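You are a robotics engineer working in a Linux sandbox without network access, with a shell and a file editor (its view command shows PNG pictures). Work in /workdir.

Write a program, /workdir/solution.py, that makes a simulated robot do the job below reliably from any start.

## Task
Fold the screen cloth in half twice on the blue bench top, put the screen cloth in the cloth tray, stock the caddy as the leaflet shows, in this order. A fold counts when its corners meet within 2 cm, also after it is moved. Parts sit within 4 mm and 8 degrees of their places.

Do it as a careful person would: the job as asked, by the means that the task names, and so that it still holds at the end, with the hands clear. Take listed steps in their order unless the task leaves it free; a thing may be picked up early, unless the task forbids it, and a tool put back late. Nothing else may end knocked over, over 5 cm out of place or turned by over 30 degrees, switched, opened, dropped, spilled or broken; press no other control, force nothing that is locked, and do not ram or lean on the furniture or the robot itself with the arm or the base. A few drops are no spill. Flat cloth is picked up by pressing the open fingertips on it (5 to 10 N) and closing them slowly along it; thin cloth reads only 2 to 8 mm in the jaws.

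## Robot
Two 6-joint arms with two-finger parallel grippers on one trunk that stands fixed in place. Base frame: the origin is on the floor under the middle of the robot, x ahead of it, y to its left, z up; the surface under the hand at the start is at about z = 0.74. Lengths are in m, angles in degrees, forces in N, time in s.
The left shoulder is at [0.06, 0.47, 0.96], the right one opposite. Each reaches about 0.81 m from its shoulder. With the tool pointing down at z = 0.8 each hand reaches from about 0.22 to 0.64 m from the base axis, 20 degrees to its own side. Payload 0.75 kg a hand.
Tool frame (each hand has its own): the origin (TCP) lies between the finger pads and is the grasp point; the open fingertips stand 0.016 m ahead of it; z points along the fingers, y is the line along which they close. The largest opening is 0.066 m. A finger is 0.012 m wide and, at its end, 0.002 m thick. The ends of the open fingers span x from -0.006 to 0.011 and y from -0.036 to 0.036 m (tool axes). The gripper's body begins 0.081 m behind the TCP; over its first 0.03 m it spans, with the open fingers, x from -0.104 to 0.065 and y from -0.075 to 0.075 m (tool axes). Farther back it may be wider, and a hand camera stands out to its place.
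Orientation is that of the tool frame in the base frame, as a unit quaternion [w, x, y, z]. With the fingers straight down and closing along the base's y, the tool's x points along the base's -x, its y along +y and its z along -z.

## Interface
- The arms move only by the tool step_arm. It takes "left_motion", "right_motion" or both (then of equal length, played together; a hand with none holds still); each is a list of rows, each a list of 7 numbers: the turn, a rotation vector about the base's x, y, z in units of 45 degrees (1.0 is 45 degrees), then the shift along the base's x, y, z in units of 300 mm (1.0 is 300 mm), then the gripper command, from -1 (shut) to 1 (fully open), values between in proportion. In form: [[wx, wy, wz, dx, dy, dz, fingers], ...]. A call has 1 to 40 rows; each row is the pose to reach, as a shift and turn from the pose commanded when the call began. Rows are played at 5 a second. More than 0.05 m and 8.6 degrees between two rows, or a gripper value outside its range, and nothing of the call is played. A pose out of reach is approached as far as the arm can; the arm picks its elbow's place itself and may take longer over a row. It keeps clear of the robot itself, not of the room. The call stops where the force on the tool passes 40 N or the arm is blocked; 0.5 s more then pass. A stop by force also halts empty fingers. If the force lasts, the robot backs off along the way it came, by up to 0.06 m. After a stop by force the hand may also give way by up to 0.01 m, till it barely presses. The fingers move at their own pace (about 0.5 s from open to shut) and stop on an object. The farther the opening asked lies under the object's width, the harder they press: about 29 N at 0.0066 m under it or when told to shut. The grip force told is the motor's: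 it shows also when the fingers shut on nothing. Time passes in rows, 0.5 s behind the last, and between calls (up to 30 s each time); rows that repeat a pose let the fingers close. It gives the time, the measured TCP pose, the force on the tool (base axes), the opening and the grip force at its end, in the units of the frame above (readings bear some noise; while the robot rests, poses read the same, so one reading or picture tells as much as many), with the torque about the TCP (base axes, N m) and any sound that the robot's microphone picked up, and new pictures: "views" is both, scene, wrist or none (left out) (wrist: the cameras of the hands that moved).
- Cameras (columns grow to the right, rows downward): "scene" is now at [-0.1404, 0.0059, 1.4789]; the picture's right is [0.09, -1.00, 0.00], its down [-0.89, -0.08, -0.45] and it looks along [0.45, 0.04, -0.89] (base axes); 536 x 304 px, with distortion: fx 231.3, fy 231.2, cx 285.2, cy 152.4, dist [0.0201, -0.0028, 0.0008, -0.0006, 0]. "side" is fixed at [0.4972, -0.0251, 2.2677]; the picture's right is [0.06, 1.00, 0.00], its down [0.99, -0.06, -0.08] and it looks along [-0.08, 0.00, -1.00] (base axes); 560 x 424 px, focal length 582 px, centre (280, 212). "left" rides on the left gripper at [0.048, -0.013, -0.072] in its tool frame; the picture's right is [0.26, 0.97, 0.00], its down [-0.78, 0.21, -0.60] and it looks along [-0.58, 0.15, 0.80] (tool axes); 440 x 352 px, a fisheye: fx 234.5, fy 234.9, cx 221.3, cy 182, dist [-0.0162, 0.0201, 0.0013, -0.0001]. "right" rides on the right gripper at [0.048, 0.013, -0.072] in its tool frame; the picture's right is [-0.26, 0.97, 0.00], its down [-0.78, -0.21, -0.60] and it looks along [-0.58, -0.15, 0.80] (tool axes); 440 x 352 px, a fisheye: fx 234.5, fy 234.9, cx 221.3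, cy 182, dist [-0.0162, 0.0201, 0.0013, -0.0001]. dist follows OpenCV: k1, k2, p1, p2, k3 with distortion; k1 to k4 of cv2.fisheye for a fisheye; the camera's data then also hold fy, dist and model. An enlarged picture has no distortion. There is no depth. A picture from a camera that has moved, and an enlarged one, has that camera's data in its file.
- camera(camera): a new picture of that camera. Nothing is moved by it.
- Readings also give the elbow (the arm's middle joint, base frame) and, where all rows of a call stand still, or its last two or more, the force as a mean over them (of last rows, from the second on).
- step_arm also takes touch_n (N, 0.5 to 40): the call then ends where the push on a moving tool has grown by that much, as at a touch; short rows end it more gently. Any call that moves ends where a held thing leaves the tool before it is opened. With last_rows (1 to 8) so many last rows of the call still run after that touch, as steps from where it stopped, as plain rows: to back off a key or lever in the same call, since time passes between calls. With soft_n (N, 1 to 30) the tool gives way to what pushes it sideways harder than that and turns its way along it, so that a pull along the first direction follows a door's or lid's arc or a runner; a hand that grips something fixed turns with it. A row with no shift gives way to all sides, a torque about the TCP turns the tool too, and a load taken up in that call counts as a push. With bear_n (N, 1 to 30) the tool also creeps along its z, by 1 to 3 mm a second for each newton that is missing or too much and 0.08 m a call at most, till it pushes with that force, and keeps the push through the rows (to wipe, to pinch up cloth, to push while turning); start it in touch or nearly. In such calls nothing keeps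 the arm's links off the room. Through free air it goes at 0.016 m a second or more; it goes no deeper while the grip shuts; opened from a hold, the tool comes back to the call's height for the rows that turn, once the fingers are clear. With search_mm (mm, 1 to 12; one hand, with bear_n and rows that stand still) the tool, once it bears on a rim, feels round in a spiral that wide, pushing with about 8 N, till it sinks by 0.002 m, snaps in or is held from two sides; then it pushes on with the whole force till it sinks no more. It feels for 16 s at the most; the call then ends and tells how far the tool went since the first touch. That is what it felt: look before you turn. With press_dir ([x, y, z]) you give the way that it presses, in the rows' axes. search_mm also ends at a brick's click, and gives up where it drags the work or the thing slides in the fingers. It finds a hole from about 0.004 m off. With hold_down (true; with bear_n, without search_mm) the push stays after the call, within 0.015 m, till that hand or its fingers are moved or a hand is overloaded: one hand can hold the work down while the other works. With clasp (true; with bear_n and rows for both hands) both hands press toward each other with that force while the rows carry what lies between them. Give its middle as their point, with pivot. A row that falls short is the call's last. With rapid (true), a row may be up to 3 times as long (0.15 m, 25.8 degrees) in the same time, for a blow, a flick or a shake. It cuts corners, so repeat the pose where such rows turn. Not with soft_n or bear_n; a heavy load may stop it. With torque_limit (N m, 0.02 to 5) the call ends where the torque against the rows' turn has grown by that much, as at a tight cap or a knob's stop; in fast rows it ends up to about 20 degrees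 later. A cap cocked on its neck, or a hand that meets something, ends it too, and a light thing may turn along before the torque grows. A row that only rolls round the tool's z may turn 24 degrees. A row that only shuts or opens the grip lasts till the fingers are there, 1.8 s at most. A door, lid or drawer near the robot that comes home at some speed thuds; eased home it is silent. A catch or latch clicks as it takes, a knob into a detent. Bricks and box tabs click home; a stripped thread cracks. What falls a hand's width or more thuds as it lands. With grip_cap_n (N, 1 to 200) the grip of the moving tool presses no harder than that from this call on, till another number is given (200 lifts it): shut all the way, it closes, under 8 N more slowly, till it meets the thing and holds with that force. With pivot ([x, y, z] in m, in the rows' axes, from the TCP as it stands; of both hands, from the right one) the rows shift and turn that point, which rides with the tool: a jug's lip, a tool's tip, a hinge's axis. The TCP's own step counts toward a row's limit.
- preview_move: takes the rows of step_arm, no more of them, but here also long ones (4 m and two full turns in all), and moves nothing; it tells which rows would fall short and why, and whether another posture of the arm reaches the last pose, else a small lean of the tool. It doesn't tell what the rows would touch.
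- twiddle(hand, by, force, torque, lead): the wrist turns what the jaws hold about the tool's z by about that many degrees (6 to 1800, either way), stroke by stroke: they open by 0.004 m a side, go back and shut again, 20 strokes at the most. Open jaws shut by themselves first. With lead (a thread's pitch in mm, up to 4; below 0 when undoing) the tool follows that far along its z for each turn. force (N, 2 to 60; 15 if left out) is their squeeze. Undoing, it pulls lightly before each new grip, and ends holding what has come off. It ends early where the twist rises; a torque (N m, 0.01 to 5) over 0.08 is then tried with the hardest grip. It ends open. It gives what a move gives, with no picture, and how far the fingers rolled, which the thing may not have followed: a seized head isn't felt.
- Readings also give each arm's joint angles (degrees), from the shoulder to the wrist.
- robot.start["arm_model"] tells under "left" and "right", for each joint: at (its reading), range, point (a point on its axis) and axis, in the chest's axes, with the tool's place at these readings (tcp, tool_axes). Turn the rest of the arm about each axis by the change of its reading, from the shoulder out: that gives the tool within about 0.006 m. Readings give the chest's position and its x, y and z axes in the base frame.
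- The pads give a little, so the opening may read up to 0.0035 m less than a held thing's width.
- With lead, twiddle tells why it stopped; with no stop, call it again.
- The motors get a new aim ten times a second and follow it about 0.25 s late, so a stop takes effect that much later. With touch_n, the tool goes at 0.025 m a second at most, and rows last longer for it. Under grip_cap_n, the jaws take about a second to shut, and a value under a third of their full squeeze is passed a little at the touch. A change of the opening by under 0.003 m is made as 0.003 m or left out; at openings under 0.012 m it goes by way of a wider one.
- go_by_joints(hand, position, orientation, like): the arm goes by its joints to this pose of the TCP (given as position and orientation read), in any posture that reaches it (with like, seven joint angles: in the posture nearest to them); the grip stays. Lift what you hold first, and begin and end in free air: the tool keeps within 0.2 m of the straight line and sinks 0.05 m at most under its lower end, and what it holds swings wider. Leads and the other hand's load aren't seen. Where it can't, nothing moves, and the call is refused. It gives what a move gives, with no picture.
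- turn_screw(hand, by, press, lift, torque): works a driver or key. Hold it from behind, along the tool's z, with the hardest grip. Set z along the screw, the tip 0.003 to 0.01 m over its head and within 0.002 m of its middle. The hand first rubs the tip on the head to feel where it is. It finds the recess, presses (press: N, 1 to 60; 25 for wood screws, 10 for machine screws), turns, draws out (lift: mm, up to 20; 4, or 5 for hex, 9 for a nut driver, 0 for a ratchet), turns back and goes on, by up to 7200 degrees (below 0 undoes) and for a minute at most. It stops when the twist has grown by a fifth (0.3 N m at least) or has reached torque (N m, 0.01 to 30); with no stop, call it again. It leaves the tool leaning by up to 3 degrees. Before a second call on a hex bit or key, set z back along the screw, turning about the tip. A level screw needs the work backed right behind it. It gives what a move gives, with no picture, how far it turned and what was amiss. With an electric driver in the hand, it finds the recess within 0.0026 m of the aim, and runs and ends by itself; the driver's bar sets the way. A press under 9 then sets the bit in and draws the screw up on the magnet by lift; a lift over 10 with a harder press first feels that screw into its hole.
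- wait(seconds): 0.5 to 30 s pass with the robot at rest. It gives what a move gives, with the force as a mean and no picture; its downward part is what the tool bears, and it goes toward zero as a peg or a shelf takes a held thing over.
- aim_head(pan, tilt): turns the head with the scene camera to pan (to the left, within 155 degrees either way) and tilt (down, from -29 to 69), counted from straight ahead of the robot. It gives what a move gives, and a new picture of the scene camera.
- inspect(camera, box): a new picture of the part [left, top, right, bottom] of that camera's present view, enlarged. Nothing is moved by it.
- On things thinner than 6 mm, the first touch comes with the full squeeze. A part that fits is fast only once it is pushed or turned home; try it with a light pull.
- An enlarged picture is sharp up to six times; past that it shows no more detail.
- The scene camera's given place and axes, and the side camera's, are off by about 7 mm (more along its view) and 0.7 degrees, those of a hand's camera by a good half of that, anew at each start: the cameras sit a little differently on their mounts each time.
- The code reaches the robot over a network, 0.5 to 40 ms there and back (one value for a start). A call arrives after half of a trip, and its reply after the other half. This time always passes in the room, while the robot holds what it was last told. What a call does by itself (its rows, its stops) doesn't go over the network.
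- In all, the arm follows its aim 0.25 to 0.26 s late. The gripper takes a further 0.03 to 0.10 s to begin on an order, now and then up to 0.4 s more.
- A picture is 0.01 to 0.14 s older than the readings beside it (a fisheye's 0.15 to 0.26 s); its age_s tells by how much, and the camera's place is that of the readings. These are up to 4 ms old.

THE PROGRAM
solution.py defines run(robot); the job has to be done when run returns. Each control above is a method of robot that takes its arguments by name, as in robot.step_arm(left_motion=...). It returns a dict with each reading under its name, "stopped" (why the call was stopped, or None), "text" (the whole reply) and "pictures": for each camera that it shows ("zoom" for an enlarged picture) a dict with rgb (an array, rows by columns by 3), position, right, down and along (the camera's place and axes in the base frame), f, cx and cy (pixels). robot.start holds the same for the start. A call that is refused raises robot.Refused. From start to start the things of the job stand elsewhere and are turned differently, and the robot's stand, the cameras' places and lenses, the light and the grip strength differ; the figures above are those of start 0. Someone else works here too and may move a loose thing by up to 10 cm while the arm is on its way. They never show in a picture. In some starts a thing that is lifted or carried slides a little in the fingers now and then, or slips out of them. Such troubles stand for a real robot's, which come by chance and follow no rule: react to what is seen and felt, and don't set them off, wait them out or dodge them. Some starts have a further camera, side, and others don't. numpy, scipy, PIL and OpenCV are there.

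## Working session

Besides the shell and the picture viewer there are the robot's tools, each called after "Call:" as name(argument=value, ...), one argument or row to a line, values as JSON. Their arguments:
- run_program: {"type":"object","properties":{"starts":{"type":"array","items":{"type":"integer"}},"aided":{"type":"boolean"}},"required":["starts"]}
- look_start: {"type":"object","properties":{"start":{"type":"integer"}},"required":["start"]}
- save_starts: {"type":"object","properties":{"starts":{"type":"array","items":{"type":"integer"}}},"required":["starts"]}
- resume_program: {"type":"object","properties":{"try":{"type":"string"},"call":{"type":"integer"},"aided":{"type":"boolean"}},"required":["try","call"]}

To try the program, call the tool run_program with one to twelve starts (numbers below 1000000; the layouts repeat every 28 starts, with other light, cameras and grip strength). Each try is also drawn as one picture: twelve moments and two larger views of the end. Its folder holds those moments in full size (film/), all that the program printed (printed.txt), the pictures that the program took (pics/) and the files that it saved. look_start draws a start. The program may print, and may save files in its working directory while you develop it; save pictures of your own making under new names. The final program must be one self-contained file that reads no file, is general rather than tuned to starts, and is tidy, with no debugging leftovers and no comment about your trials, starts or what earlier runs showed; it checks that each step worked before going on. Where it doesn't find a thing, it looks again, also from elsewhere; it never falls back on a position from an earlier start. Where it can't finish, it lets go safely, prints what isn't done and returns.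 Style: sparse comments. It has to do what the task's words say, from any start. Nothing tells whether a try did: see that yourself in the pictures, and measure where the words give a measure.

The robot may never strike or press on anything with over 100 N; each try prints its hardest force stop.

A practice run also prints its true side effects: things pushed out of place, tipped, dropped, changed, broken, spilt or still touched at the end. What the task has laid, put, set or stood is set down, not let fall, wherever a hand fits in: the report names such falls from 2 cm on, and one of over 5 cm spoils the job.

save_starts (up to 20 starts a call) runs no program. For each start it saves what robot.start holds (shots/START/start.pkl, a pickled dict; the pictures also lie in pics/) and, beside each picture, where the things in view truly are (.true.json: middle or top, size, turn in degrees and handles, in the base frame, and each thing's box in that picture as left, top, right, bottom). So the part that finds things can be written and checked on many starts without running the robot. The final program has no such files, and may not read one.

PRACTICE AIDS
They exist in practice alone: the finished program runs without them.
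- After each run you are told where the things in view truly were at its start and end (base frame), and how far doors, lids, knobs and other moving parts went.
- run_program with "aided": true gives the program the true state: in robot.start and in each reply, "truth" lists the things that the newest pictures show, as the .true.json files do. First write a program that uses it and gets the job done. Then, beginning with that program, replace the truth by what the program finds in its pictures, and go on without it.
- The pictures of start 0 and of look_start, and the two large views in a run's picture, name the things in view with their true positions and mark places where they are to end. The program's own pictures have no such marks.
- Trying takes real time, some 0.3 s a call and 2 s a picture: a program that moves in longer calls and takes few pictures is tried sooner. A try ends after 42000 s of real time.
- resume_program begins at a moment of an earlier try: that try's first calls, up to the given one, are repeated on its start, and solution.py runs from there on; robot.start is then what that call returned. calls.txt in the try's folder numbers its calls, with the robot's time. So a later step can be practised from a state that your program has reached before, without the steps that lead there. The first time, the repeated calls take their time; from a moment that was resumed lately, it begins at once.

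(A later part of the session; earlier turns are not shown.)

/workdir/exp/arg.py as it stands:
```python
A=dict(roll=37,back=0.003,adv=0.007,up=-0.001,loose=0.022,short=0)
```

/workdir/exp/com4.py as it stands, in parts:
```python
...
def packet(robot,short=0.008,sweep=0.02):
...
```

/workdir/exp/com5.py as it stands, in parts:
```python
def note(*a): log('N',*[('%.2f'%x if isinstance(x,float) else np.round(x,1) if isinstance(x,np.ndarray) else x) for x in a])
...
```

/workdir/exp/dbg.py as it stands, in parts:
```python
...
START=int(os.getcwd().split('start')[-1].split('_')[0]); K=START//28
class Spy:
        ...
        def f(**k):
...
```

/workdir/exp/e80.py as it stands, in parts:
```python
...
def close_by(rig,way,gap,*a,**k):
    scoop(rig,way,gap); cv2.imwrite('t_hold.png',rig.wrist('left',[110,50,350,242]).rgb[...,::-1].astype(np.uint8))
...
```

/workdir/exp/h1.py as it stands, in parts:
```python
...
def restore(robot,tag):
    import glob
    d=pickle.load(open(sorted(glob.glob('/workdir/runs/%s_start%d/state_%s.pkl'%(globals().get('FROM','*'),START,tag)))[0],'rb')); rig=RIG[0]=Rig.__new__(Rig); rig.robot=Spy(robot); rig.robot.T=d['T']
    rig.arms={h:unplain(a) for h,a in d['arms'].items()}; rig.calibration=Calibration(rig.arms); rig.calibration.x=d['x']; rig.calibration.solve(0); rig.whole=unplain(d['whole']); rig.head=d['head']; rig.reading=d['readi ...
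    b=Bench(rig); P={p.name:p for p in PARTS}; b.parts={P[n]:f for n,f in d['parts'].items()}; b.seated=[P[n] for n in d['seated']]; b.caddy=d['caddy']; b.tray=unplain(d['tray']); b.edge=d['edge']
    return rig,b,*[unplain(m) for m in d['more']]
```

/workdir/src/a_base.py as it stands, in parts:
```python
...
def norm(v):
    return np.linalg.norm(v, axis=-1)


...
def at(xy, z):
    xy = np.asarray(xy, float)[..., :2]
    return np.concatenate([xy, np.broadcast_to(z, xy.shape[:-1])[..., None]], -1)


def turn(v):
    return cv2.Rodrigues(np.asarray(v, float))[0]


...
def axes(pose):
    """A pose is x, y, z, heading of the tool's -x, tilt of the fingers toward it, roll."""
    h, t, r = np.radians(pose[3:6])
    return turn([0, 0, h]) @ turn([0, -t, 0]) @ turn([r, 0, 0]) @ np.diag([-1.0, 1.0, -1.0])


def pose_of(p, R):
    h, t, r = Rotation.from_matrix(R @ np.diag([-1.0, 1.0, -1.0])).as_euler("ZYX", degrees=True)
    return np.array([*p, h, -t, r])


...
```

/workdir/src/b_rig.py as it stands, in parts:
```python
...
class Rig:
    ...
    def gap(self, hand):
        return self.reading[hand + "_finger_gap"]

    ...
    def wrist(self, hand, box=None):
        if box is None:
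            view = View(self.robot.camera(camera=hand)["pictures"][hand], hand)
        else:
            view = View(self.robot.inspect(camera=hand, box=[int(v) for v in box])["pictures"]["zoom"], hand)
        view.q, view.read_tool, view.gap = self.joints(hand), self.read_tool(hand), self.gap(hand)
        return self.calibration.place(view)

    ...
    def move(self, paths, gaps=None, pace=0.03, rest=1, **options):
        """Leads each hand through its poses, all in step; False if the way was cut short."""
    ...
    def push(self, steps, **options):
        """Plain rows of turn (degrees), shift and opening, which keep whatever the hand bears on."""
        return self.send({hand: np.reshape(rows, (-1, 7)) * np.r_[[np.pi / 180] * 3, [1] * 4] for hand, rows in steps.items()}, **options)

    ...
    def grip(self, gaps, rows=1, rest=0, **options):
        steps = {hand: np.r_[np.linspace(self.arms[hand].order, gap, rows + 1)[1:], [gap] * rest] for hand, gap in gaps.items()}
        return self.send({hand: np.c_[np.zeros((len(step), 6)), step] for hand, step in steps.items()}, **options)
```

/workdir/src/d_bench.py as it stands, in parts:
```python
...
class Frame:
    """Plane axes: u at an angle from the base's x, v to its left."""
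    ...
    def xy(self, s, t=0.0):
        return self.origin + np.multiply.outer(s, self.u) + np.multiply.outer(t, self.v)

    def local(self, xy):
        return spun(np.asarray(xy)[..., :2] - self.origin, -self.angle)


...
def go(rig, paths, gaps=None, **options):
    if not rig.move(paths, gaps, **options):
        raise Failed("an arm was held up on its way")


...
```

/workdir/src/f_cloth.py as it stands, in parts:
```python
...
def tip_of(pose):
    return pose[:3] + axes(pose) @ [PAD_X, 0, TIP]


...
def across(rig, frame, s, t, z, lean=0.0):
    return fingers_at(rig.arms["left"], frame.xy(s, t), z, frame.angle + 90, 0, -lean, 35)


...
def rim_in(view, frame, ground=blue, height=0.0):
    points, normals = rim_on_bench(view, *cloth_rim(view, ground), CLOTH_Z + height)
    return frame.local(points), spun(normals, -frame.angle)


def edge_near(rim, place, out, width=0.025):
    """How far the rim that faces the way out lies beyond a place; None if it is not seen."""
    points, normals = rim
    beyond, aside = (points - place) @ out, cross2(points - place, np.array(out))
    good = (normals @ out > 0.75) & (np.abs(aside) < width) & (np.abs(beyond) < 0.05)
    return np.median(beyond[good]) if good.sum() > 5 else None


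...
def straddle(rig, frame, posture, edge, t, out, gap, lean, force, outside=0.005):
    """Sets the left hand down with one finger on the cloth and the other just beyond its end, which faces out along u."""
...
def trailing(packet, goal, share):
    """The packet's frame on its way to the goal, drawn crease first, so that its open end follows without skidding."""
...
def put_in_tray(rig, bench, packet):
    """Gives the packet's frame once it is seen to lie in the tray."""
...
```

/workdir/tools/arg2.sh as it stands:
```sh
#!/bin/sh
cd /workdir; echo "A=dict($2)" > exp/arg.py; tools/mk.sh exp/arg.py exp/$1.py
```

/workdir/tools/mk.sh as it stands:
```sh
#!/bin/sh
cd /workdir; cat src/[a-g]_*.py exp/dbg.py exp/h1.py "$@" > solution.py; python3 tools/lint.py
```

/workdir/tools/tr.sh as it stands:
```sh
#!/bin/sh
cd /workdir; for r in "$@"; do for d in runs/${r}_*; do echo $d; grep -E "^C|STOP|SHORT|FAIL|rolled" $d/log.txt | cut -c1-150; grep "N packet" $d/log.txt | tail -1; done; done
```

```bash
cd /workdir && tools/tr.sh 266 267; ls runs | tail -20; cat src/d_bench.py
```

```text
runs/266_start484
C land #12 (-3 17 -1) (2 10 12) (-7 3 7) max 17 top 27 c3 (74 57 1) 
N rolled #16 [15.  -3.5] 11.4 3.2 21.8 [0.7, -2.8, 7.0]
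C hold #19 (-3 17 -1) (3 10 13) (-7 5 7) max 17 top 31 c3 (74 57 1) [-53.1   8. ] 8.1
C w17 #21 (-3 16 -1) (0 9 13) (-12 13 8) max 20 top 49 c3 (56 68 1) 3.4
C w53 #23 (-3 16 -1) (2 9 13) (-11 14 8) max 19 top 57 c3 (53 64 1) 3.4
C w112 #25 (-1 17 -1) (3 10 13) (-9 15 8) max 19 top 70 c3 (60 56 1) 3.4
C w171 #27 (-1 17 -1) (3 9 13) (-8 14 7) max 18 top 72 c3 (59 56 1) 3.4
C w224 #29 (-2 16 -1) (1 9 13) (-9 14 7) max 18 top 76 c3 (60 59 1) 3.4
C w278 #31 (-3 16 0) (6 9 8) (-7 14 9) max 18 top 76 c3 (59 63 0) 3.4
C w343 #33 (-1 14 0) (3 8 14) (-6 13 10) max 17 top 66 c3 (51 70 4) 3.4
C w394 #35 (-0 14 0) (2 8 14) (-6 13 10) max 17 top 47 c3 (57 69 4) 3.4
C first #42 (-0 13 0) (3 7 14) (-11 15 9) max 21 top 28 c3 (52 70 4) 
N packet #42 [-17.9   8.6] [159.8 152.9] 3.4
runs/267_start466
C land #11 (-1 11 1) (4 9 12) (-2 7 15) max 17 top 35 c3 (70 62 0) 
N rolled #15 [14.4 -5. ] 11.8 3.3 21.4 [0.5, -0.4, 7.5]
C hold #18 (-1 11 1) (5 9 12) (-3 8 15) max 17 top 36 c3 (70 62 0) [-46.8   6.1] 6.0
C w17 #20 (-1 11 1) (1 12 12) (-14 15 16) max 26 top 48 c3 (58 69 0) 3.4
C w54 #22 (-1 11 1) (2 12 12) (-14 17 16) max 27 top 67 c3 (53 62 0) 3.4
C w112 #24 (1 11 1) (4 11 12) (-10 20 15) max 27 top 70 c3 (63 51 0) 3.4
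C w166 #26 (1 11 1) (3 12 12) (-11 19 15) max 27 top 72 c3 (61 55 0) 3.4
C w216 #28 (0 11 1) (4 12 12) (-11 19 15) max 27 top 76 c3 (57 60 0) 3.2
C w272 #30 (0 11 0) (3 14 6) (-9 19 13) max 25 top 77 c3 (59 65 0) 3.2
C w339 #32 (0 10 1) (0 13 12) (-15 18 14) max 27 top 67 c3 (53 70 4) 3.2
C w390 #34 (-1 11 1) (-2 13 12) (-20 19 15) max 31 top 50 c3 (59 72 4) 3.2
C first #41 (0 10 1) (-1 13 12) (-19 19 15) max 31 top 23 c3 (58 73 4) 
N packet #41 [-9.1 12.4] [162.6 154.8] 7.9
252_start504
252_start505
252_start506
252_start507
252_start508
253_start504
254_start467
255_start459
256_start466
257_start476
258_start463
259_start466
260_start476
261_start431
262_start460
263_start484
264_start483
265_start477
266_start484
267_start466


PARK = {"left": np.array([0.35, 0.52, 1.04, 0, 0, 0]), "right": np.array([0.32, -0.6, 1.04, 0, 0, 0])}
LOOKOUTS = np.array([[0.27, -0.3, 1.0, 0, -5, 0], [0.33, -0.52, 1.0, 60, 0, 0], [0.36, -0.1, 1.0, -70, 0, 0]])
RIGHT_SIDE = np.array([[0.17, -0.66], [0.74, 0.14]])
LEFT_SIDE = np.array([[0.17, 0.05], [0.72, 0.74]])
TRAY_SIDE, TRAY_TOP = 0.22, BENCH + 0.025


class Frame:
    """Plane axes: u at an angle from the base's x, v to its left."""

    def __init__(self, origin, angle):
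        self.origin, self.angle = np.array(origin[:2], float), angle
        self.u = toward(angle)
        self.v = left_of(self.u)

    def xy(self, s, t=0.0):
        return self.origin + np.multiply.outer(s, self.u) + np.multiply.outer(t, self.v)

    def local(self, xy):
        return spun(np.asarray(xy)[..., :2] - self.origin, -self.angle)


def between(a, b, share):
    return Frame(a.origin + (b.origin - a.origin) * share, a.angle + (b.angle - a.angle) * share)


def area(low, high, z=BENCH):
    return block([*low, z], [*high, z], 9)


def around(xy, half):
    return area(xy - half, xy + half)


def go(rig, paths, gaps=None, **options):
    if not rig.move(paths, gaps, **options):
        raise Failed("an arm was held up on its way")


def park(rig, *hands):
    paths = {}
    for hand in hands:
        pose = rig.pose(hand)
        paths[hand] = [raised(pose, max(0, BENCH + 0.21 - pose[2])), PARK[hand]]
    go(rig, paths, pace=0.04)


def find_tray(view, step=0.002):
    pale = sum(likeness(view, shade) for shade in ("white", "grey")) + yellow(view.rgb)
    plan, _ = plan_view(pale.astype(np.float32), view, *LEFT_SIDE, TRAY_TOP - 0.008, step)
    for outline in cv2.findContours(grown(grown(plan > 0.3, 2), -2).astype(np.uint8), cv2.RETR_EXTERNAL, cv2.CHAIN_APPROX_SIMPLE)[0]:
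        middle, sides, angle = cv2.minAreaRect(outline)
        if (np.abs(np.array(sides) * step - TRAY_SIDE - 0.012) < 0.022).all() and cv2.contourArea(outline) > 0.88 * np.prod(sides):
            return Frame(LEFT_SIDE[0] + np.array(middle[::-1]) * step, (45 - angle) % 90 - 45)
    return None


def find_edge(view):
    """From which x on the bench top is seen."""
    plan, xy = plan_view(likeness(view, "bench"), view, (0.17, LEFT_SIDE[0, 1]), (0.4, 0.55), BENCH, 0.002)
    return xy[((plan > 0.2).mean(1) > 0.3).argmax(), 0, 0]


def caddy_at(place):
    return Solid(place[:2], CADDY_TOP, (0.24, 0.125), angle=place[2])


class Backdrop:
    """The large things at the back of the bench, which lean away from their outline in a scene picture."""

    def __init__(self, view):
        free = likeness(view, "bench") + yellow(view.rgb)
        plan, xy = plan_view(free.astype(np.float32), view, (0.56, -0.2), (0.8, 0.2), BENCH, 0.004)
        self.outline = cKDTree(np.vstack([xy[grown(grown(plan < 0.1, -8), 8)], [9, 9]]))

    def distance(self, points):
        return self.outline.query(points[..., :2], distance_upper_bound=0.1)[0] + 0.5 * (points[..., 2] - BENCH) - 0.006


class Bench:
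    """Where the things were last seen; parts holds the feet of those that stand on the bench."""

    def __init__(self, rig):
        self.rig, self.parts, self.seated, self.caddy, self.tray, self.edge = rig, {}, [], None, None, None
        self.caddy_drawn = False

    def hole(self, part):
        return at(self.caddy[:2] + spun(part.hole, self.caddy[2]), HOLE_FLOOR)

    def solids(self, but=()):
        tray = Solid(self.tray.origin, TRAY_TOP, (TRAY_SIDE, TRAY_SIDE), angle=self.tray.angle)
        feet = [(part, foot) for part, foot in self.parts.items() if part not in but] + [(part, self.hole(part)) for part in self.seated]
        return [TRUNK, caddy_at(self.caddy), tray] + [solid for part, foot in feet for solid in part.solids(foot)]

    def see_tray(self):
        for pan in (0, 25):
            self.rig.aim_head(pan, 50)
            view = self.rig.zoom(area(*LEFT_SIDE))
            self.tray, self.edge = find_tray(view), find_edge(view)
            note("tray", self, view)
            if self.tray is not None:
                return self.rig.aim_head(0, 50)
        raise Failed("the cloth tray is not to be seen")

    def survey(self, held=None):
        """Finds the caddy and the standing parts, from more sides as long as one is missing."""
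        park(self.rig, "right")
        self.rig.aim_head(0, 50)
        views, wanted = [self.rig.zoom(area(*RIGHT_SIDE, BENCH + 0.04))], [part for part in PARTS if part not in self.seated + [held]]
        for pose in LOOKOUTS:
            go(self.rig, {"right": pose}, rest=2, pace=0.04)
            views.append(self.rig.wrist("right"))
            self.caddy, sure = find_caddy(views, *RIGHT_SIDE)
            found = {part: find_standing(part, views, *RIGHT_SIDE, self.solids(PARTS)) for part in wanted}
            self.parts = {part: foot for part, (foot, evidence) in found.items() if evidence > 0.4}
            note("parts", self, sure, found, views)
            if sure > 0.1 - 0.008 * len(self.seated) and len(self.parts) == len(wanted):
                return

    def is_disturbed(self, view):
        """Whether a hand camera sees a standing part away from its place."""
        found = [(find_standing(part, [view], foot[:2] - 0.11, foot[:2] + 0.11, self.solids([part])), foot) for part, foot in self.parts.items()]
        note("others", " ".join("%.2f/%.0f" % (sure, 1000 * norm(now - foot)) for (now, sure), foot in found))
        return any(sure > 0.6 and norm(now - foot) > 0.03 for (now, sure), foot in found)


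def see_cloth(rig):
    """An enlarged picture of the cloth."""
    for pan in (0, 20, -20):
        rig.aim_head(pan, 50)
        whole = rig.scene()
        plan, xy = plan_view(yellow(whole.rgb).astype(np.float32), whole, (0.17, -0.4), (0.8, 0.75), BENCH, 0.005)
        points = xy[largest(plan > 0.5)]
        if len(points) > 400:
            return rig.zoom(area(points.min(0) - 0.04, points.max(0) + 0.04))
    raise Failed("the screen cloth is not to be seen")


def corners_in(rig, view):
    """The spread cloth's corners: far left, near left, near right, far right."""
    corners = quad_corners(*rim_on_bench(rig.calibration.place(view), *cloth_rim(view)))
    if corners is None:
        raise Failed("the screen cloth does not lie spread out")
    return corners


def see_packet(rig, expected):
    """The frame at the folded cloth's middle: the expected one, unless the cloth is seen to lie elsewhere."""
    view = see_cloth(rig)
    pixels = np.argwhere(largest(yellow(blur(view.rgb, 1))))[::3, ::-1]
    middle, sides, angle = cv2.minAreaRect(np.float32(view.ground(pixels, BENCH + 0.008)))
    note("packet", expected.local(middle) * 1000, np.array(sides) * 1000, float((angle - expected.angle + 45) % 90 - 45))
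    if max(sides) > CLOTH_SIDE / 2 + 0.055:
        raise Failed("the cloth does not lie folded in four")
    if norm(expected.local(middle)) < 0.022:
        return expected
    return Frame(middle, expected.angle + (angle - expected.angle + 45) % 90 - 45)


def has_moved(rig, before, now):
    """Whether the cloth's rim, as far as it is seen now, has left its place."""
    (known, known_normals), (points, normals) = (rim_on_bench(rig.calibration.place(view), *cloth_rim(view)) for view in (before, now))
    return len(points) > 40 and np.mean(cKDTree(np.c_[known, 0.02 * known_normals]).query(np.c_[points, 0.02 * normals])[0] > 0.008) > 0.3


def calibrate(rig, hand, side):
    """Ties a hand to the scene camera by looking at the cloth from four sides."""
    arm = rig.arms[hand]
    for _ in range(3):
        scene, views = see_cloth(rig), []
        middle = corners_in(rig, scene).mean(0)
        for back, aside, z, twist, tilt, roll in ((0.01, 0.19, 0.92, -10, 0, 0), (0.12, 0.16, 0.99, -25, 10, 8),
                                                  (0.13, 0.1, 0.91, 30, 0, -8), (0.19, -0.04, 0.96, -15, 12, 0)):
            out = np.array([max(0.27, middle[0] - back), middle[1] + side * aside]) - arm.shoulder[:2]
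            xy = arm.shoulder[:2] + unit(out) * min(norm(out), 0.55)
            go(rig, {hand: np.r_[xy, z, bearing(middle - xy) + side * twist, tilt, side * roll]}, rest=2, pace=0.04)
            views.append(rig.wrist(hand))
        park(rig, hand)
        tips = find_tips(views)
        if tips is not None and not has_moved(rig, scene, rig.zoom(around(middle, 0.25))):
            rig.calibration.add_tips(views[-1], *tips)
            if sum(match_rim(rig, view, scene) for view in views) >= 3:
                return
    raise Failed(f"the {hand} hand's camera does not agree with the head's")
```

```bash
cd /workdir && cat > exp/e82.py <<'EOF'
FROM='241' if START>=473 else '238'
def take_packet(rig, packet, gap=0.04, t=A.get('t',0.009)):
    go(rig, {"left": across(rig, packet, -0.064, t, 0.06)}, {"left": gap}, rest=2)
    beyond = edge_near(rim_in(rig.wrist("left"), packet), [-0.072, t], -U, 0.02)
    straddle(rig, packet, across, -0.072 - beyond, t, -1, gap, 5, 5, 0.009)
    note("cloth", packet, "land")
    loose=0.022; roll=37
    close_by(rig, packet.u, gap, (gap-loose)/2, 1, 0.006, 10, till=loose)
    pose=rig.pose('left'); heel=tip_of(pose)-at(packet.u*loose/2,0)
    def rolled(deg,ahead=0.0):
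        R=turn(at(-packet.v*np.radians(deg),0)); return pose_of(heel+R@(pose[:3]-heel-at(packet.u*ahead,0))+at(packet.u*0.007*deg/roll,-0.001),R@axes(pose))
    rig.move({'left':[rolled(roll*k) for k in (0.25,0.5,0.75,1)]},pace=0.004)
    d=(rolled(roll,0.003)-rolled(roll))[:3]
    rig.push({'left':[[0,0,0,*d*k,loose*(1-k)] for k in np.r_[np.linspace(0.2,1,5),1,1,1]]},grip_cap_n=10)
    note("cloth", packet, "closed", rig.gap('left')*1000)
    rig.grip({'left':0.0},rest=A.get('wait',5),grip_cap_n=A.get('cap',10))
    rig.wrist('left')
    return True
def run(robot):
    rig,bench,frame,corner,overhang=restore(robot,'packet')
    frame = put_in_tray(rig, bench, Frame(frame.xy(*corner - 0.074), frame.angle))
    note('cloth',frame,'first')
def draw_packet(rig, packet, goal):
    hold = packet.local(tip_of(rig.pose("left")))
    note("cloth", packet, "hold", hold, rig.gap("left") * 1000)
    frames = [trailing(packet, goal, share) for share in np.linspace(0, 1, 21)]
    gone = np.cumsum(norm(np.diff([f.xy(*hold) for f in frames], axis=0)))
    heights = np.minimum(np.interp(gone, [0, 0.015, 0.04, 0.1, 0.2], A.get('zs',[0.008, 0.025, 0.037, 0.046, 0.052])),
                         np.interp(gone[-1] - gone, [0, 0.04, 0.08], [0.021, 0.043, 0.052]))
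    leans=np.interp(gone,A['ways'],A['leans'])
    poses = [across(rig, f, hold[0] + 0.4 * max(0, z - 0.02), hold[1], z, lean) for f, lean, z in zip(frames[1:], leans, heights)]
    a=0
    for b in (1,3,9,15,18,20):
        rig.move({"left": poses[a:b]}, pace=0.012); a=b
        note("cloth", frames[b], "w%d"%(gone[b-1]*1000), rig.gap("left") * 1000)
    rig.grip({"left": 0.02}, rows=2, rest=1, grip_cap_n=200)
    go(rig, {"left": [across(rig, goal, hold[0] - s, hold[1], z, leans[-1]) for s, z in ((0.022, 0.028), (0.035, 0.07))]}, {"left": 0.036}, pace=0.008)
    return goal
EOF
tools/arg2.sh e82 "ways=[0,0.03,0.1],leans=[-37,-30,0]"
```

```text
(no output)
```

Call:
resume_program(
  try="241_start484",
  call=155,
  aided=true,
)

```text
start 484: the program ran to its end; ended at 298 s after 39 calls; force stops 0; side effects: none; picture: runs/268_start484/film.png
truly, at the start (base frame, m): screen cloth middle [0.482, 0.098, 0.741], its own corners [[0.336, 0.251, 0.741], [0.329, -0.047, 0.741], [0.627, -0.049, 0.742], [0.632, 0.239, 0.741]], 99% lying open; blue bench top top [0.585, 0.075, 0.74], turned -90.0 degrees; cloth tray inside top [0.435, 0.41, 0.744], turned -90.0 degrees; cleaning caddy middle [0.576, -0.251, 0.754], turned -91.0 degrees; solvent bottle middle [0.423, -0.086, 0.793], turned 175.0 degrees; screen spray middle [0.421, -0.44, 0.794], turned -120.0 degrees; finger cot tube middle [0.366, -0.113, 0.775], turned -18.0 degrees; air blower middle [0.34, -0.398, 0.794], turned -88.0 degrees; swab tube middle [0.439, -0.245, 0.783], turned -105.0 degrees; lens brush middle [0.369, -0.183, 0.78], turned 39.0 degrees; inspection torch middle [0.273, -0.37, 0.782], turned 85.0 degrees; sticker tub middle [0.3, -0.183, 0.769],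 turned -180.0 degrees; leaflet middle [0.784, -0.128, 0.873], turned -96.0 degrees
truly, at the end (base frame, m): screen cloth middle [0.439, 0.428, 0.748], its own corners [[0.512, 0.357, 0.745], [0.508, 0.355, 0.759], [0.512, 0.367, 0.754], [0.497, 0.356, 0.746]], 24% lying open; blue bench top top [0.585, 0.075, 0.74], turned -90.0 degrees; cloth tray inside top [0.435, 0.41, 0.744], turned -90.0 degrees; cleaning caddy middle [0.576, -0.251, 0.754], turned -91.0 degrees; solvent bottle middle [0.344, -0.262, 0.793], turned 164.0 degrees; screen spray middle [0.421, -0.44, 0.794], turned -120.0 degrees; finger cot tube middle [0.366, -0.113, 0.775], turned -18.0 degrees; air blower middle [0.34, -0.398, 0.794], turned -88.0 degrees; swab tube middle [0.439, -0.245, 0.783], turned -105.0 degrees; lens brush middle [0.369, -0.183, 0.78], turned 39.0 degrees; inspection torch middle [0.273, -0.37, 0.782], turned 85.0 degrees; sticker tub middle [0.3, -0.183, 0.769], turned -180.0 degrees; cloth tray middle [0.435, 0.41, 0.752], turned -90.0 degrees; red lead middle [0.392, -0.865, 0.742]; red power plug middle [0.54, -0.83, 0.745], turned -90.0 degrees
```

```bash
cd /workdir; tools/tr.sh 268; ls runs/268_start484
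```

```text
runs/268_start484
C land #12 (-3 17 -1) (2 10 12) (-7 3 7) max 17 top 27 c3 (74 57 1) 
C closed #16 (-2 17 -1) (3 10 13) (-6 6 8) max 17 top 36 c3 (74 57 1) 5.5
C hold #19 (-2 17 -1) (3 10 13) (-6 6 8) max 17 top 36 c3 (74 57 1) [-47.8   8.2] 5.7
C w17 #21 (-2 17 -1) (1 11 13) (-12 14 8) max 20 top 47 c3 (75 59 1) 3.4
C w52 #23 (-3 16 -1) (-1 10 13) (-13 13 8) max 20 top 60 c3 (71 66 1) 3.4
C w167 #25 (-3 15 -1) (1 10 12) (-12 14 8) max 20 top 72 c3 (64 59 1) 3.4
C w273 #27 (-3 16 0) (4 11 8) (-9 13 9) max 18 top 74 c3 (63 63 0) 3.4
C w337 #29 (-2 15 -1) (0 11 13) (-11 14 8) max 20 top 68 c3 (62 65 5) 3.4
C w388 #31 (-1 14 -1) (1 10 13) (-10 14 9) max 19 top 45 c3 (67 64 5) 3.4
C first #38 (-1 15 -1) (1 11 13) (-11 15 8) max 20 top 27 c3 (67 63 5) 
N packet #38 [-6.7  6. ] [156.5 153. ] 0.7
calls.txt
film
film.png
k_002z.pkl
k_004z.pkl
k_007l.pkl
k_012l.pkl
k_013z.pkl
k_017z.pkl
k_019l.pkl
k_020z.pkl
k_022z.pkl
k_024z.pkl
k_026z.pkl
k_028z.pkl
k_030z.pkl
k_032z.pkl
k_036z.pkl
k_038z.pkl
k_039z.pkl
log.txt
pics
printed.txt
s_002z.png
s_004z.png
s_007l.png
s_012l.png
s_013z.png
s_017z.png
s_019l.png
s_020z.png
s_022z.png
s_024z.png
s_026z.png
s_028z.png
s_030z.png
s_032z.png
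s_036z.png
s_038z.png
s_039z.png
solution.py
```

```bash
cd /workdir && cat /tmp/m251.py | head -60; ls /tmp/m25* ; for d in runs/238_* runs/241_*; do echo $d $(grep -E "^C (seen)" $d/log.txt | head -1 | cut -c1-110); echo "                 " $(grep -E "^C (seen)" $d/log.txt | tail -1 | cut -c1-110) $(grep -c "^C drawn" $d/log.txt); done
```

```text
import numpy as np, itertools
R={
485:([[0.507,0.301,0.747],[0.501,0.298,0.756],[0.503,0.309,0.758],[0.502,0.303,0.745]],[0.507,-0.409,-89],[[0.535,-0.32],[0.537,-0.38],[0.539,-0.432],[0.539,-0.496],[0.471,-0.322],[0.473,-0.381],[0.474,-0.435],[0.474,-0.496]]),
486:([[0.498,0.345,0.746],[0.493,0.342,0.757],[0.5,0.354,0.759],[0.489,0.346,0.745]],[0.546,-0.3,111],[[0.549,-0.394],[0.527,-0.337],[0.508,-0.288],[0.486,-0.23],[0.61,-0.369],[0.588,-0.315],[0.569,-0.263],[0.547,-0.207]]),
487:([[0.458,0.45,0.746],[0.452,0.447,0.758],[0.455,0.463,0.749],[0.451,0.451,0.745]],[0.422,-0.049,-177],[[0.51,-0.075],[0.451,-0.079],[0.398,-0.082],[0.337,-0.086],[0.507,-0.012],[0.449,-0.015],[0.395,-0.017],[0.336,-0.018]]),
488:([[0.46,0.421,0.745],[0.457,0.415,0.752],[0.462,0.425,0.756],[0.449,0.42,0.745]],[0.508,-0.132,-95],[[0.546,-0.048],[0.54,-0.107],[0.537,-0.16],[0.533,-0.22],[0.482,-0.042],[0.476,-0.1],[0.473,-0.155],[0.468,-0.215]]),
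489:([[0.459,0.395,0.746],[0.453,0.393,0.757],[0.456,0.406,0.761],[0.452,0.397,0.745]],[0.472,-0.172,-92],[[0.506,-0.087],[0.503,-0.145],[0.501,-0.2],[0.501,-0.259],[0.443,-0.083],[0.441,-0.141],[0.438,-0.196],[0.435,-0.256]]),
490:([[0.468,0.421,0.745],[0.466,0.414,0.756],[0.465,0.418,0.757],[0.456,0.417,0.745]],[0.511,-0.208,-101],[[0.557,-0.128],[0.546,-0.186],[0.537,-0.238],[0.526,-0.299],[0.494,-0.116],[0.483,-0.174],[0.473,-0.227],[0.463,-0.285]]),
491:([[0.501,0.301,0.746],[0.498,0.302,0.757],[0.497,0.303,0.759],[0.497,0.303,0.745]],[0.585,-0.282,-89],[[0.613,-0.195],[0.614,-0.253],[0.616,-0.306],[0.616,-0.368],[0.548,-0.195],[0.551,-0.254],[0.551,-0.307],[0.553,-0.368]]),
492:([[0.5,0.354,0.747],[0.495,0.35,0.756],[0.493,0.36,0.76],[0.498,0.356,0.745]],[0.533,-0.369,97],[[0.511,-0.46],[0.505,-0.4],[0.499,-0.347],[0.492,-0.288],[0.576,-0.451],[0.57,-0.393],[0.563,-0.339],[0.558,-0.28]]),
493:([[0.448,0.305,0.747],[0.441,0.302,0.754],[0.44,0.307,0.761],[0.445,0.307,0.745]],[0.518,-0.411,-89],[[0.547,-0.323],[0.548,-0.38],[0.548,-0.435],[0.55,-0.495],[0.483,-0.324],[0.483,-0.384],[0.484,-0.436],[0.485,-0.497]]),
494:([[0.49,0.357,0.747],[0.486,0.354,0.756],[0.49,0.363,0.759],[0.483,0.36,0.745]],[0.569,-0.259,-99],[[0.613,-0.177],[0.603,-0.235],[0.597,-0.29],[0.586,-0.349],[0.55,-0.167],[0.541,-0.226],[0.533,-0.279],[0.523,-0.339]]),
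495:([[0.51,0.353,0.745],[0.504,0.348,0.751],[0.51,0.364,0.749],[0.497,0.353,0.745]],[0.554,-0.308,-65],[[0.543,-0.215],[0.568,-0.268],[0.594,-0.317],[0.619,-0.371],[0.485,-0.243],[0.51,-0.296],[0.534,-0.344],[0.559,-0.4]]),
496:([[0.455,0.311,0.747],[0.45,0.311,0.756],[0.448,0.313,0.76],[0.451,0.315,0.745]],[0.468,-0.262,93],[[0.441,-0.353],[0.439,-0.293],[0.435,-0.239],[0.432,-0.177],[0.506,-0.348],[0.504,-0.29],[0.5,-0.236],[0.498,-0.175]]),
}
L={}
for k,(c,cd,p) in R.items():
    a=np.radians(cd[2]); M=np.array([[np.cos(a),np.sin(a)],[-np.sin(a),np.cos(a)]])
    L[k]=(np.array(p)-cd[:2])@M.T
mean=np.mean(list(L.values()),0)
print(np.round(mean*1000,1))
for k,(c,cd,p) in R.items():
    c=np.array(c)
    d=[np.linalg.norm(a-b) for a,b in itertools.combinations(c,2)]
    d2=[np.linalg.norm((a-b)[:2]) for a,b in itertools.combinations(c,2)]
    print(k,'3D %.1f  2D %.1f'%(max(d)*1e3,max(d2)*1e3),'parts',np.round(np.linalg.norm(L[k]-mean,axis=1)*1e3,1))
/tmp/m251.py
runs/238_start430 C seen #150 (3 7 2) (12 5 10) (6 0 15) max 16 top 22 c3 (151 60 0) [161.5 69.9] [-5.7 -9.3] 5.5 4.7
                  C seen #190 (2 5 2) (7 -1 10) (-3 -1 15) max 15 top 27 c3 (63 59 4) [69. 67.5] [-10. -9.3] 3.3 8.8 0
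runs/238_start431 C seen #112 (2 9 1) (6 4 12) (1 3 15) max 15 top 21 c3 (144 63 0) [151.1 72.6] [-6.8 -8. ] 3.5 5.2
                  C seen #152 (3 6 1) (3 2 11) (-8 7 15) max 18 top 25 c3 (74 63 4) [79. 72.] [-12.3 -2.5] 2.1 11.1 0
runs/238_start459 C seen #113 (-1 11 2) (4 7 12) (-4 4 15) max 16 top 22 c3 (147 61 0) [150.1 71.8] [-7.7 -7.5] 3.3 6.0
                  C seen #217 (-10 8 2) (1 3 4) (-1 -3 11) max 17 top 25 c3 (61 62 4) [62.8 73.5] [-10. -11.3] 2.0 10.7 2
runs/238_start460 C seen #110 (-3 10 1) (12 4 11) (9 2 11) max 19 top 21 c3 (146 69 0) [156.4 77.6] [-2. -6.8] 11.0 6.0
                  C seen #150 (-3 9 1) (-1 9 9) (-5 11 9) max 15 top 29 c3 (64 68 4) [66. 80.3] [-4.5 0. ] 6.6 5.0 0
runs/238_start463 C seen #113 (1 8 1) (8 1 4) (5 -2 8) max 13 top 21 c3 (144 65 0) [151. 74.4] [-5. -8.] 4.5 3.5
                  C seen #154 (2 7 1) (5 1 4) (-7 7 6) max 14 top 25 c3 (75 61 4) [79.5 69.3] [-11. -0.5] 2.7 10.2 0
runs/238_start466 C seen #130 (-2 11 1) (4 9 12) (-2 7 15) max 17 top 35 c3 (138 65 0) [141.7 76.8] [-7.5 -7. ] 2.8 5.9
                  C seen #201 (1 9 1) (3 11 10) (-10 12 10) max 19 top 25 c3 (63 59 4) [65.8 72.5] [-10. -2.] 1.7 9.3 1
runs/238_start467 C seen #112 (2 7 2) (12 6 10) (5 4 14) max 17 top 21 c3 (144 64 0) [156.1 73.1] [-6.7 -5.3] 6.5 2.2
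                  C seen #185 (-1 4 1) (3 -0 8) (-9 2 8) max 12 top 25 c3 (75 74 4) [78.3 79. ] [-10.8 -3.8] 3.9 8.1 1
runs/238_start468 C seen #113 (3 8 1) (11 7 3) (5 2 13) max 14 top 21 c3 (149 59 0) [158.5 71.2] [-5.7 -6.8] 5.0 2.9
                  C seen #153 (3 6 1) (6 5 3) (-0 2 12) max 12 top 22 c3 (59 68 4) [65.3 77.3] [-5.8 -5. ] 3.0 3.6 0
runs/238_start469 C seen #155 (3 12 0) (10 8 3) (1 3 16) max 18 top 23 c3 (145 56 0) [156.4 70.9] [ -8.7 -11.3] 4.3 8.5
                  C seen #195 (2 10 1) (6 4 3) (-3 3 16) max 17 top 25 c3 (57 63 4) [64.5 74.3] [-9.8 -9. ] 2.6 8.9 0
runs/238_start470 C seen #130 (1 9 2) (13 9 9) (11 5 10) max 18 top 21 c3 (146 65 0) [158.1 74.1] [-0.2 -2.8] 9.0 6.5
                  C seen #171 (1 4 1) (12 5 11) (12 3 12) max 17 top 30 c3 (68 49 4) [79. 61.3] [-0.8 -5.3] 5.4 3.0 0
runs/238_start471 C seen #139 (3 5 2) (10 -2 11) (-136 -49 15) max 154 top 40 c3 (145 68 0) [153.5 73.5] [-0.2 -7.5] 4.5 3.8
                  C seen #179 (4 3 2) (4 2 10) (-130 -69 15) max 152 top 43 c3 (67 73 4) [73.5 79.3] [-0.5 -2. ] 2.7 3.3 0
runs/238_start472 C seen #110 (2 8 1) (7 3 10) (-0 2 15) max 15 top 19 c3 (144 65 0) [150.8 73.4] [-7. -7.8] 2.0 6.2
                  C seen #150 (3 4 2) (5 1 10) (-2 1 15) max 15 top 23 c3 (62 61 4) [64. 68.] [-5.8 -5. ] 1.2 4.9 0
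runs/241_start473
                  0
runs/241_start474 C seen #132 (5 6 2) (1 5 3) (-13 1 8) max 20 top 28 c3 (150 55 0) [153.3 62.1] [-15.5 -6. ] 0.0 15.5
                  C seen #238 (5 5 1) (4 20 0) (-5 20 3) max 21 top 22 c3 (81 48 4) [84.5 71.5] [-5.5 -1.5] 0.0 6.5 2
runs/241_start475 C seen #108 (1 10 2) (12 6 11) (7 4 12) max 17 top 23 c3 (148 60 0) [160.3 72. ] [-4.2 -7.3] 9.3 3.2
                  C seen #148 (-0 11 2) (13 8 11) (12 7 12) max 19 top 26 c3 (50 62 4) [63. 75.5] [-1.3 -5. ] 5.6 2.6 0
runs/241_start476 C seen #123 (-4 13 2) (9 4 3) (1 3 10) max 15 top 21 c3 (147 66 0) [154.9 78.9] [-6.5 -7.3] 9.0 2.3
                  C seen #198 (0 8 0) (-10 3 3) (-20 15 37) max 45 top 46 c3 (81 57 4) [82.3 68.8] [2.5 1.3] 5.4 8.9 1
runs/241_start477 C seen #136 (2 9 1) (-5 11 11) (-14 4 6) max 17 top 19 c3 (146 60 0) [146.4 73.1] [-5.5 -2.5] 0.0 6.0
                  C seen #175 (4 6 1) (-1 8 11) (-10 3 6) max 15 top 23 c3 (80 64 4) [83. 76.] [-10.8 -6. ] 0.0 10.8 0
runs/241_start478 C seen #110 (3 6 2) (6 3 3) (-0 1 15) max 15 top 18 c3 (150 59 0) [154. 69.1] [-5.2 -9.5] 0.0 6.9
                  C seen #150 (5 3 2) (7 -1 3) (-1 1 14) max 14 top 23 c3 (67 61 4) [74. 66.5] [-8.8 -5.5] 0.0 8.8 0
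runs/241_start479 C seen #115 (3 6 2) (9 1 12) (4 -5 15) max 17 top 23 c3 (148 63 0) [155.9 70.9] [ -5. -14.] 4.0 9.3
                  C seen #155 (4 3 2) (8 -3 12) (-2 -3 15) max 16 top 28 c3 (66 58 4) [73.3 65.5] [-9.5 -9.5] 2.4 9.0 0
runs/241_start480 C seen #199 (5 7 1) (11 0 7) (4 -6 16) max 20 top 25 c3 (146 62 0) [155.1 70.6] [ -7.5 -15.5] 4.3 11.4
                  C seen #240 (4 6 2) (11 -1 7) (1 1 16) max 16 top 25 c3 (56 56 4) [66.8 64.8] [-10. -8.3] 2.6 8.8 0
runs/241_start481 C seen #134 (2 7 2) (8 -0 10) (2 -3 15) max 16 top 21 c3 (152 50 0) [159.1 60.3] [ -4.8 -13.8] 3.5 9.0
                  C seen #175 (4 4 2) (12 -3 10) (9 -5 14) max 17 top 23 c3 (73 60 4) [84.3 66.5] [ -2.5 -11.3] 2.1 6.3 0
runs/241_start482 C seen #129 (4 12 0) (7 6 14) (2 -2 14) max 20 top 34 c3 (148 54 0) [156. 68.3] [ -4.7 -16.3] 2.3 11.7
                  C seen #170 (4 9 1) (7 2 13) (-3 3 15) max 17 top 32 c3 (64 51 4) [69.5 64.8] [-9. -9.] 1.4 9.0 0
runs/241_start483 C seen #116 (2 12 2) (13 9 5) (3 8 11) max 17 top 25 c3 (151 49 0) [162.3 63.1] [-9.5 -6. ] 7.5 4.4
                  C seen #156 (3 10 2) (13 8 6) (3 14 11) max 18 top 26 c3 (64 45 4) [76.8 58.5] [-9.8 -0.8] 4.5 7.8 0
runs/241_start484 C seen #153 (-3 17 -1) (2 10 12) (-7 3 7) max 17 top 27 c3 (149 56 1) [149.1 73.7] [ -6.7 -13. ] 2.0 9.6
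                  C seen #193 (-0 13 0) (3 8 13) (-8 7 8) max 16 top 27 c3 (70 66 4) [71.3 80.8] [-8.3 -7.5] 1.2 7.8 0
```

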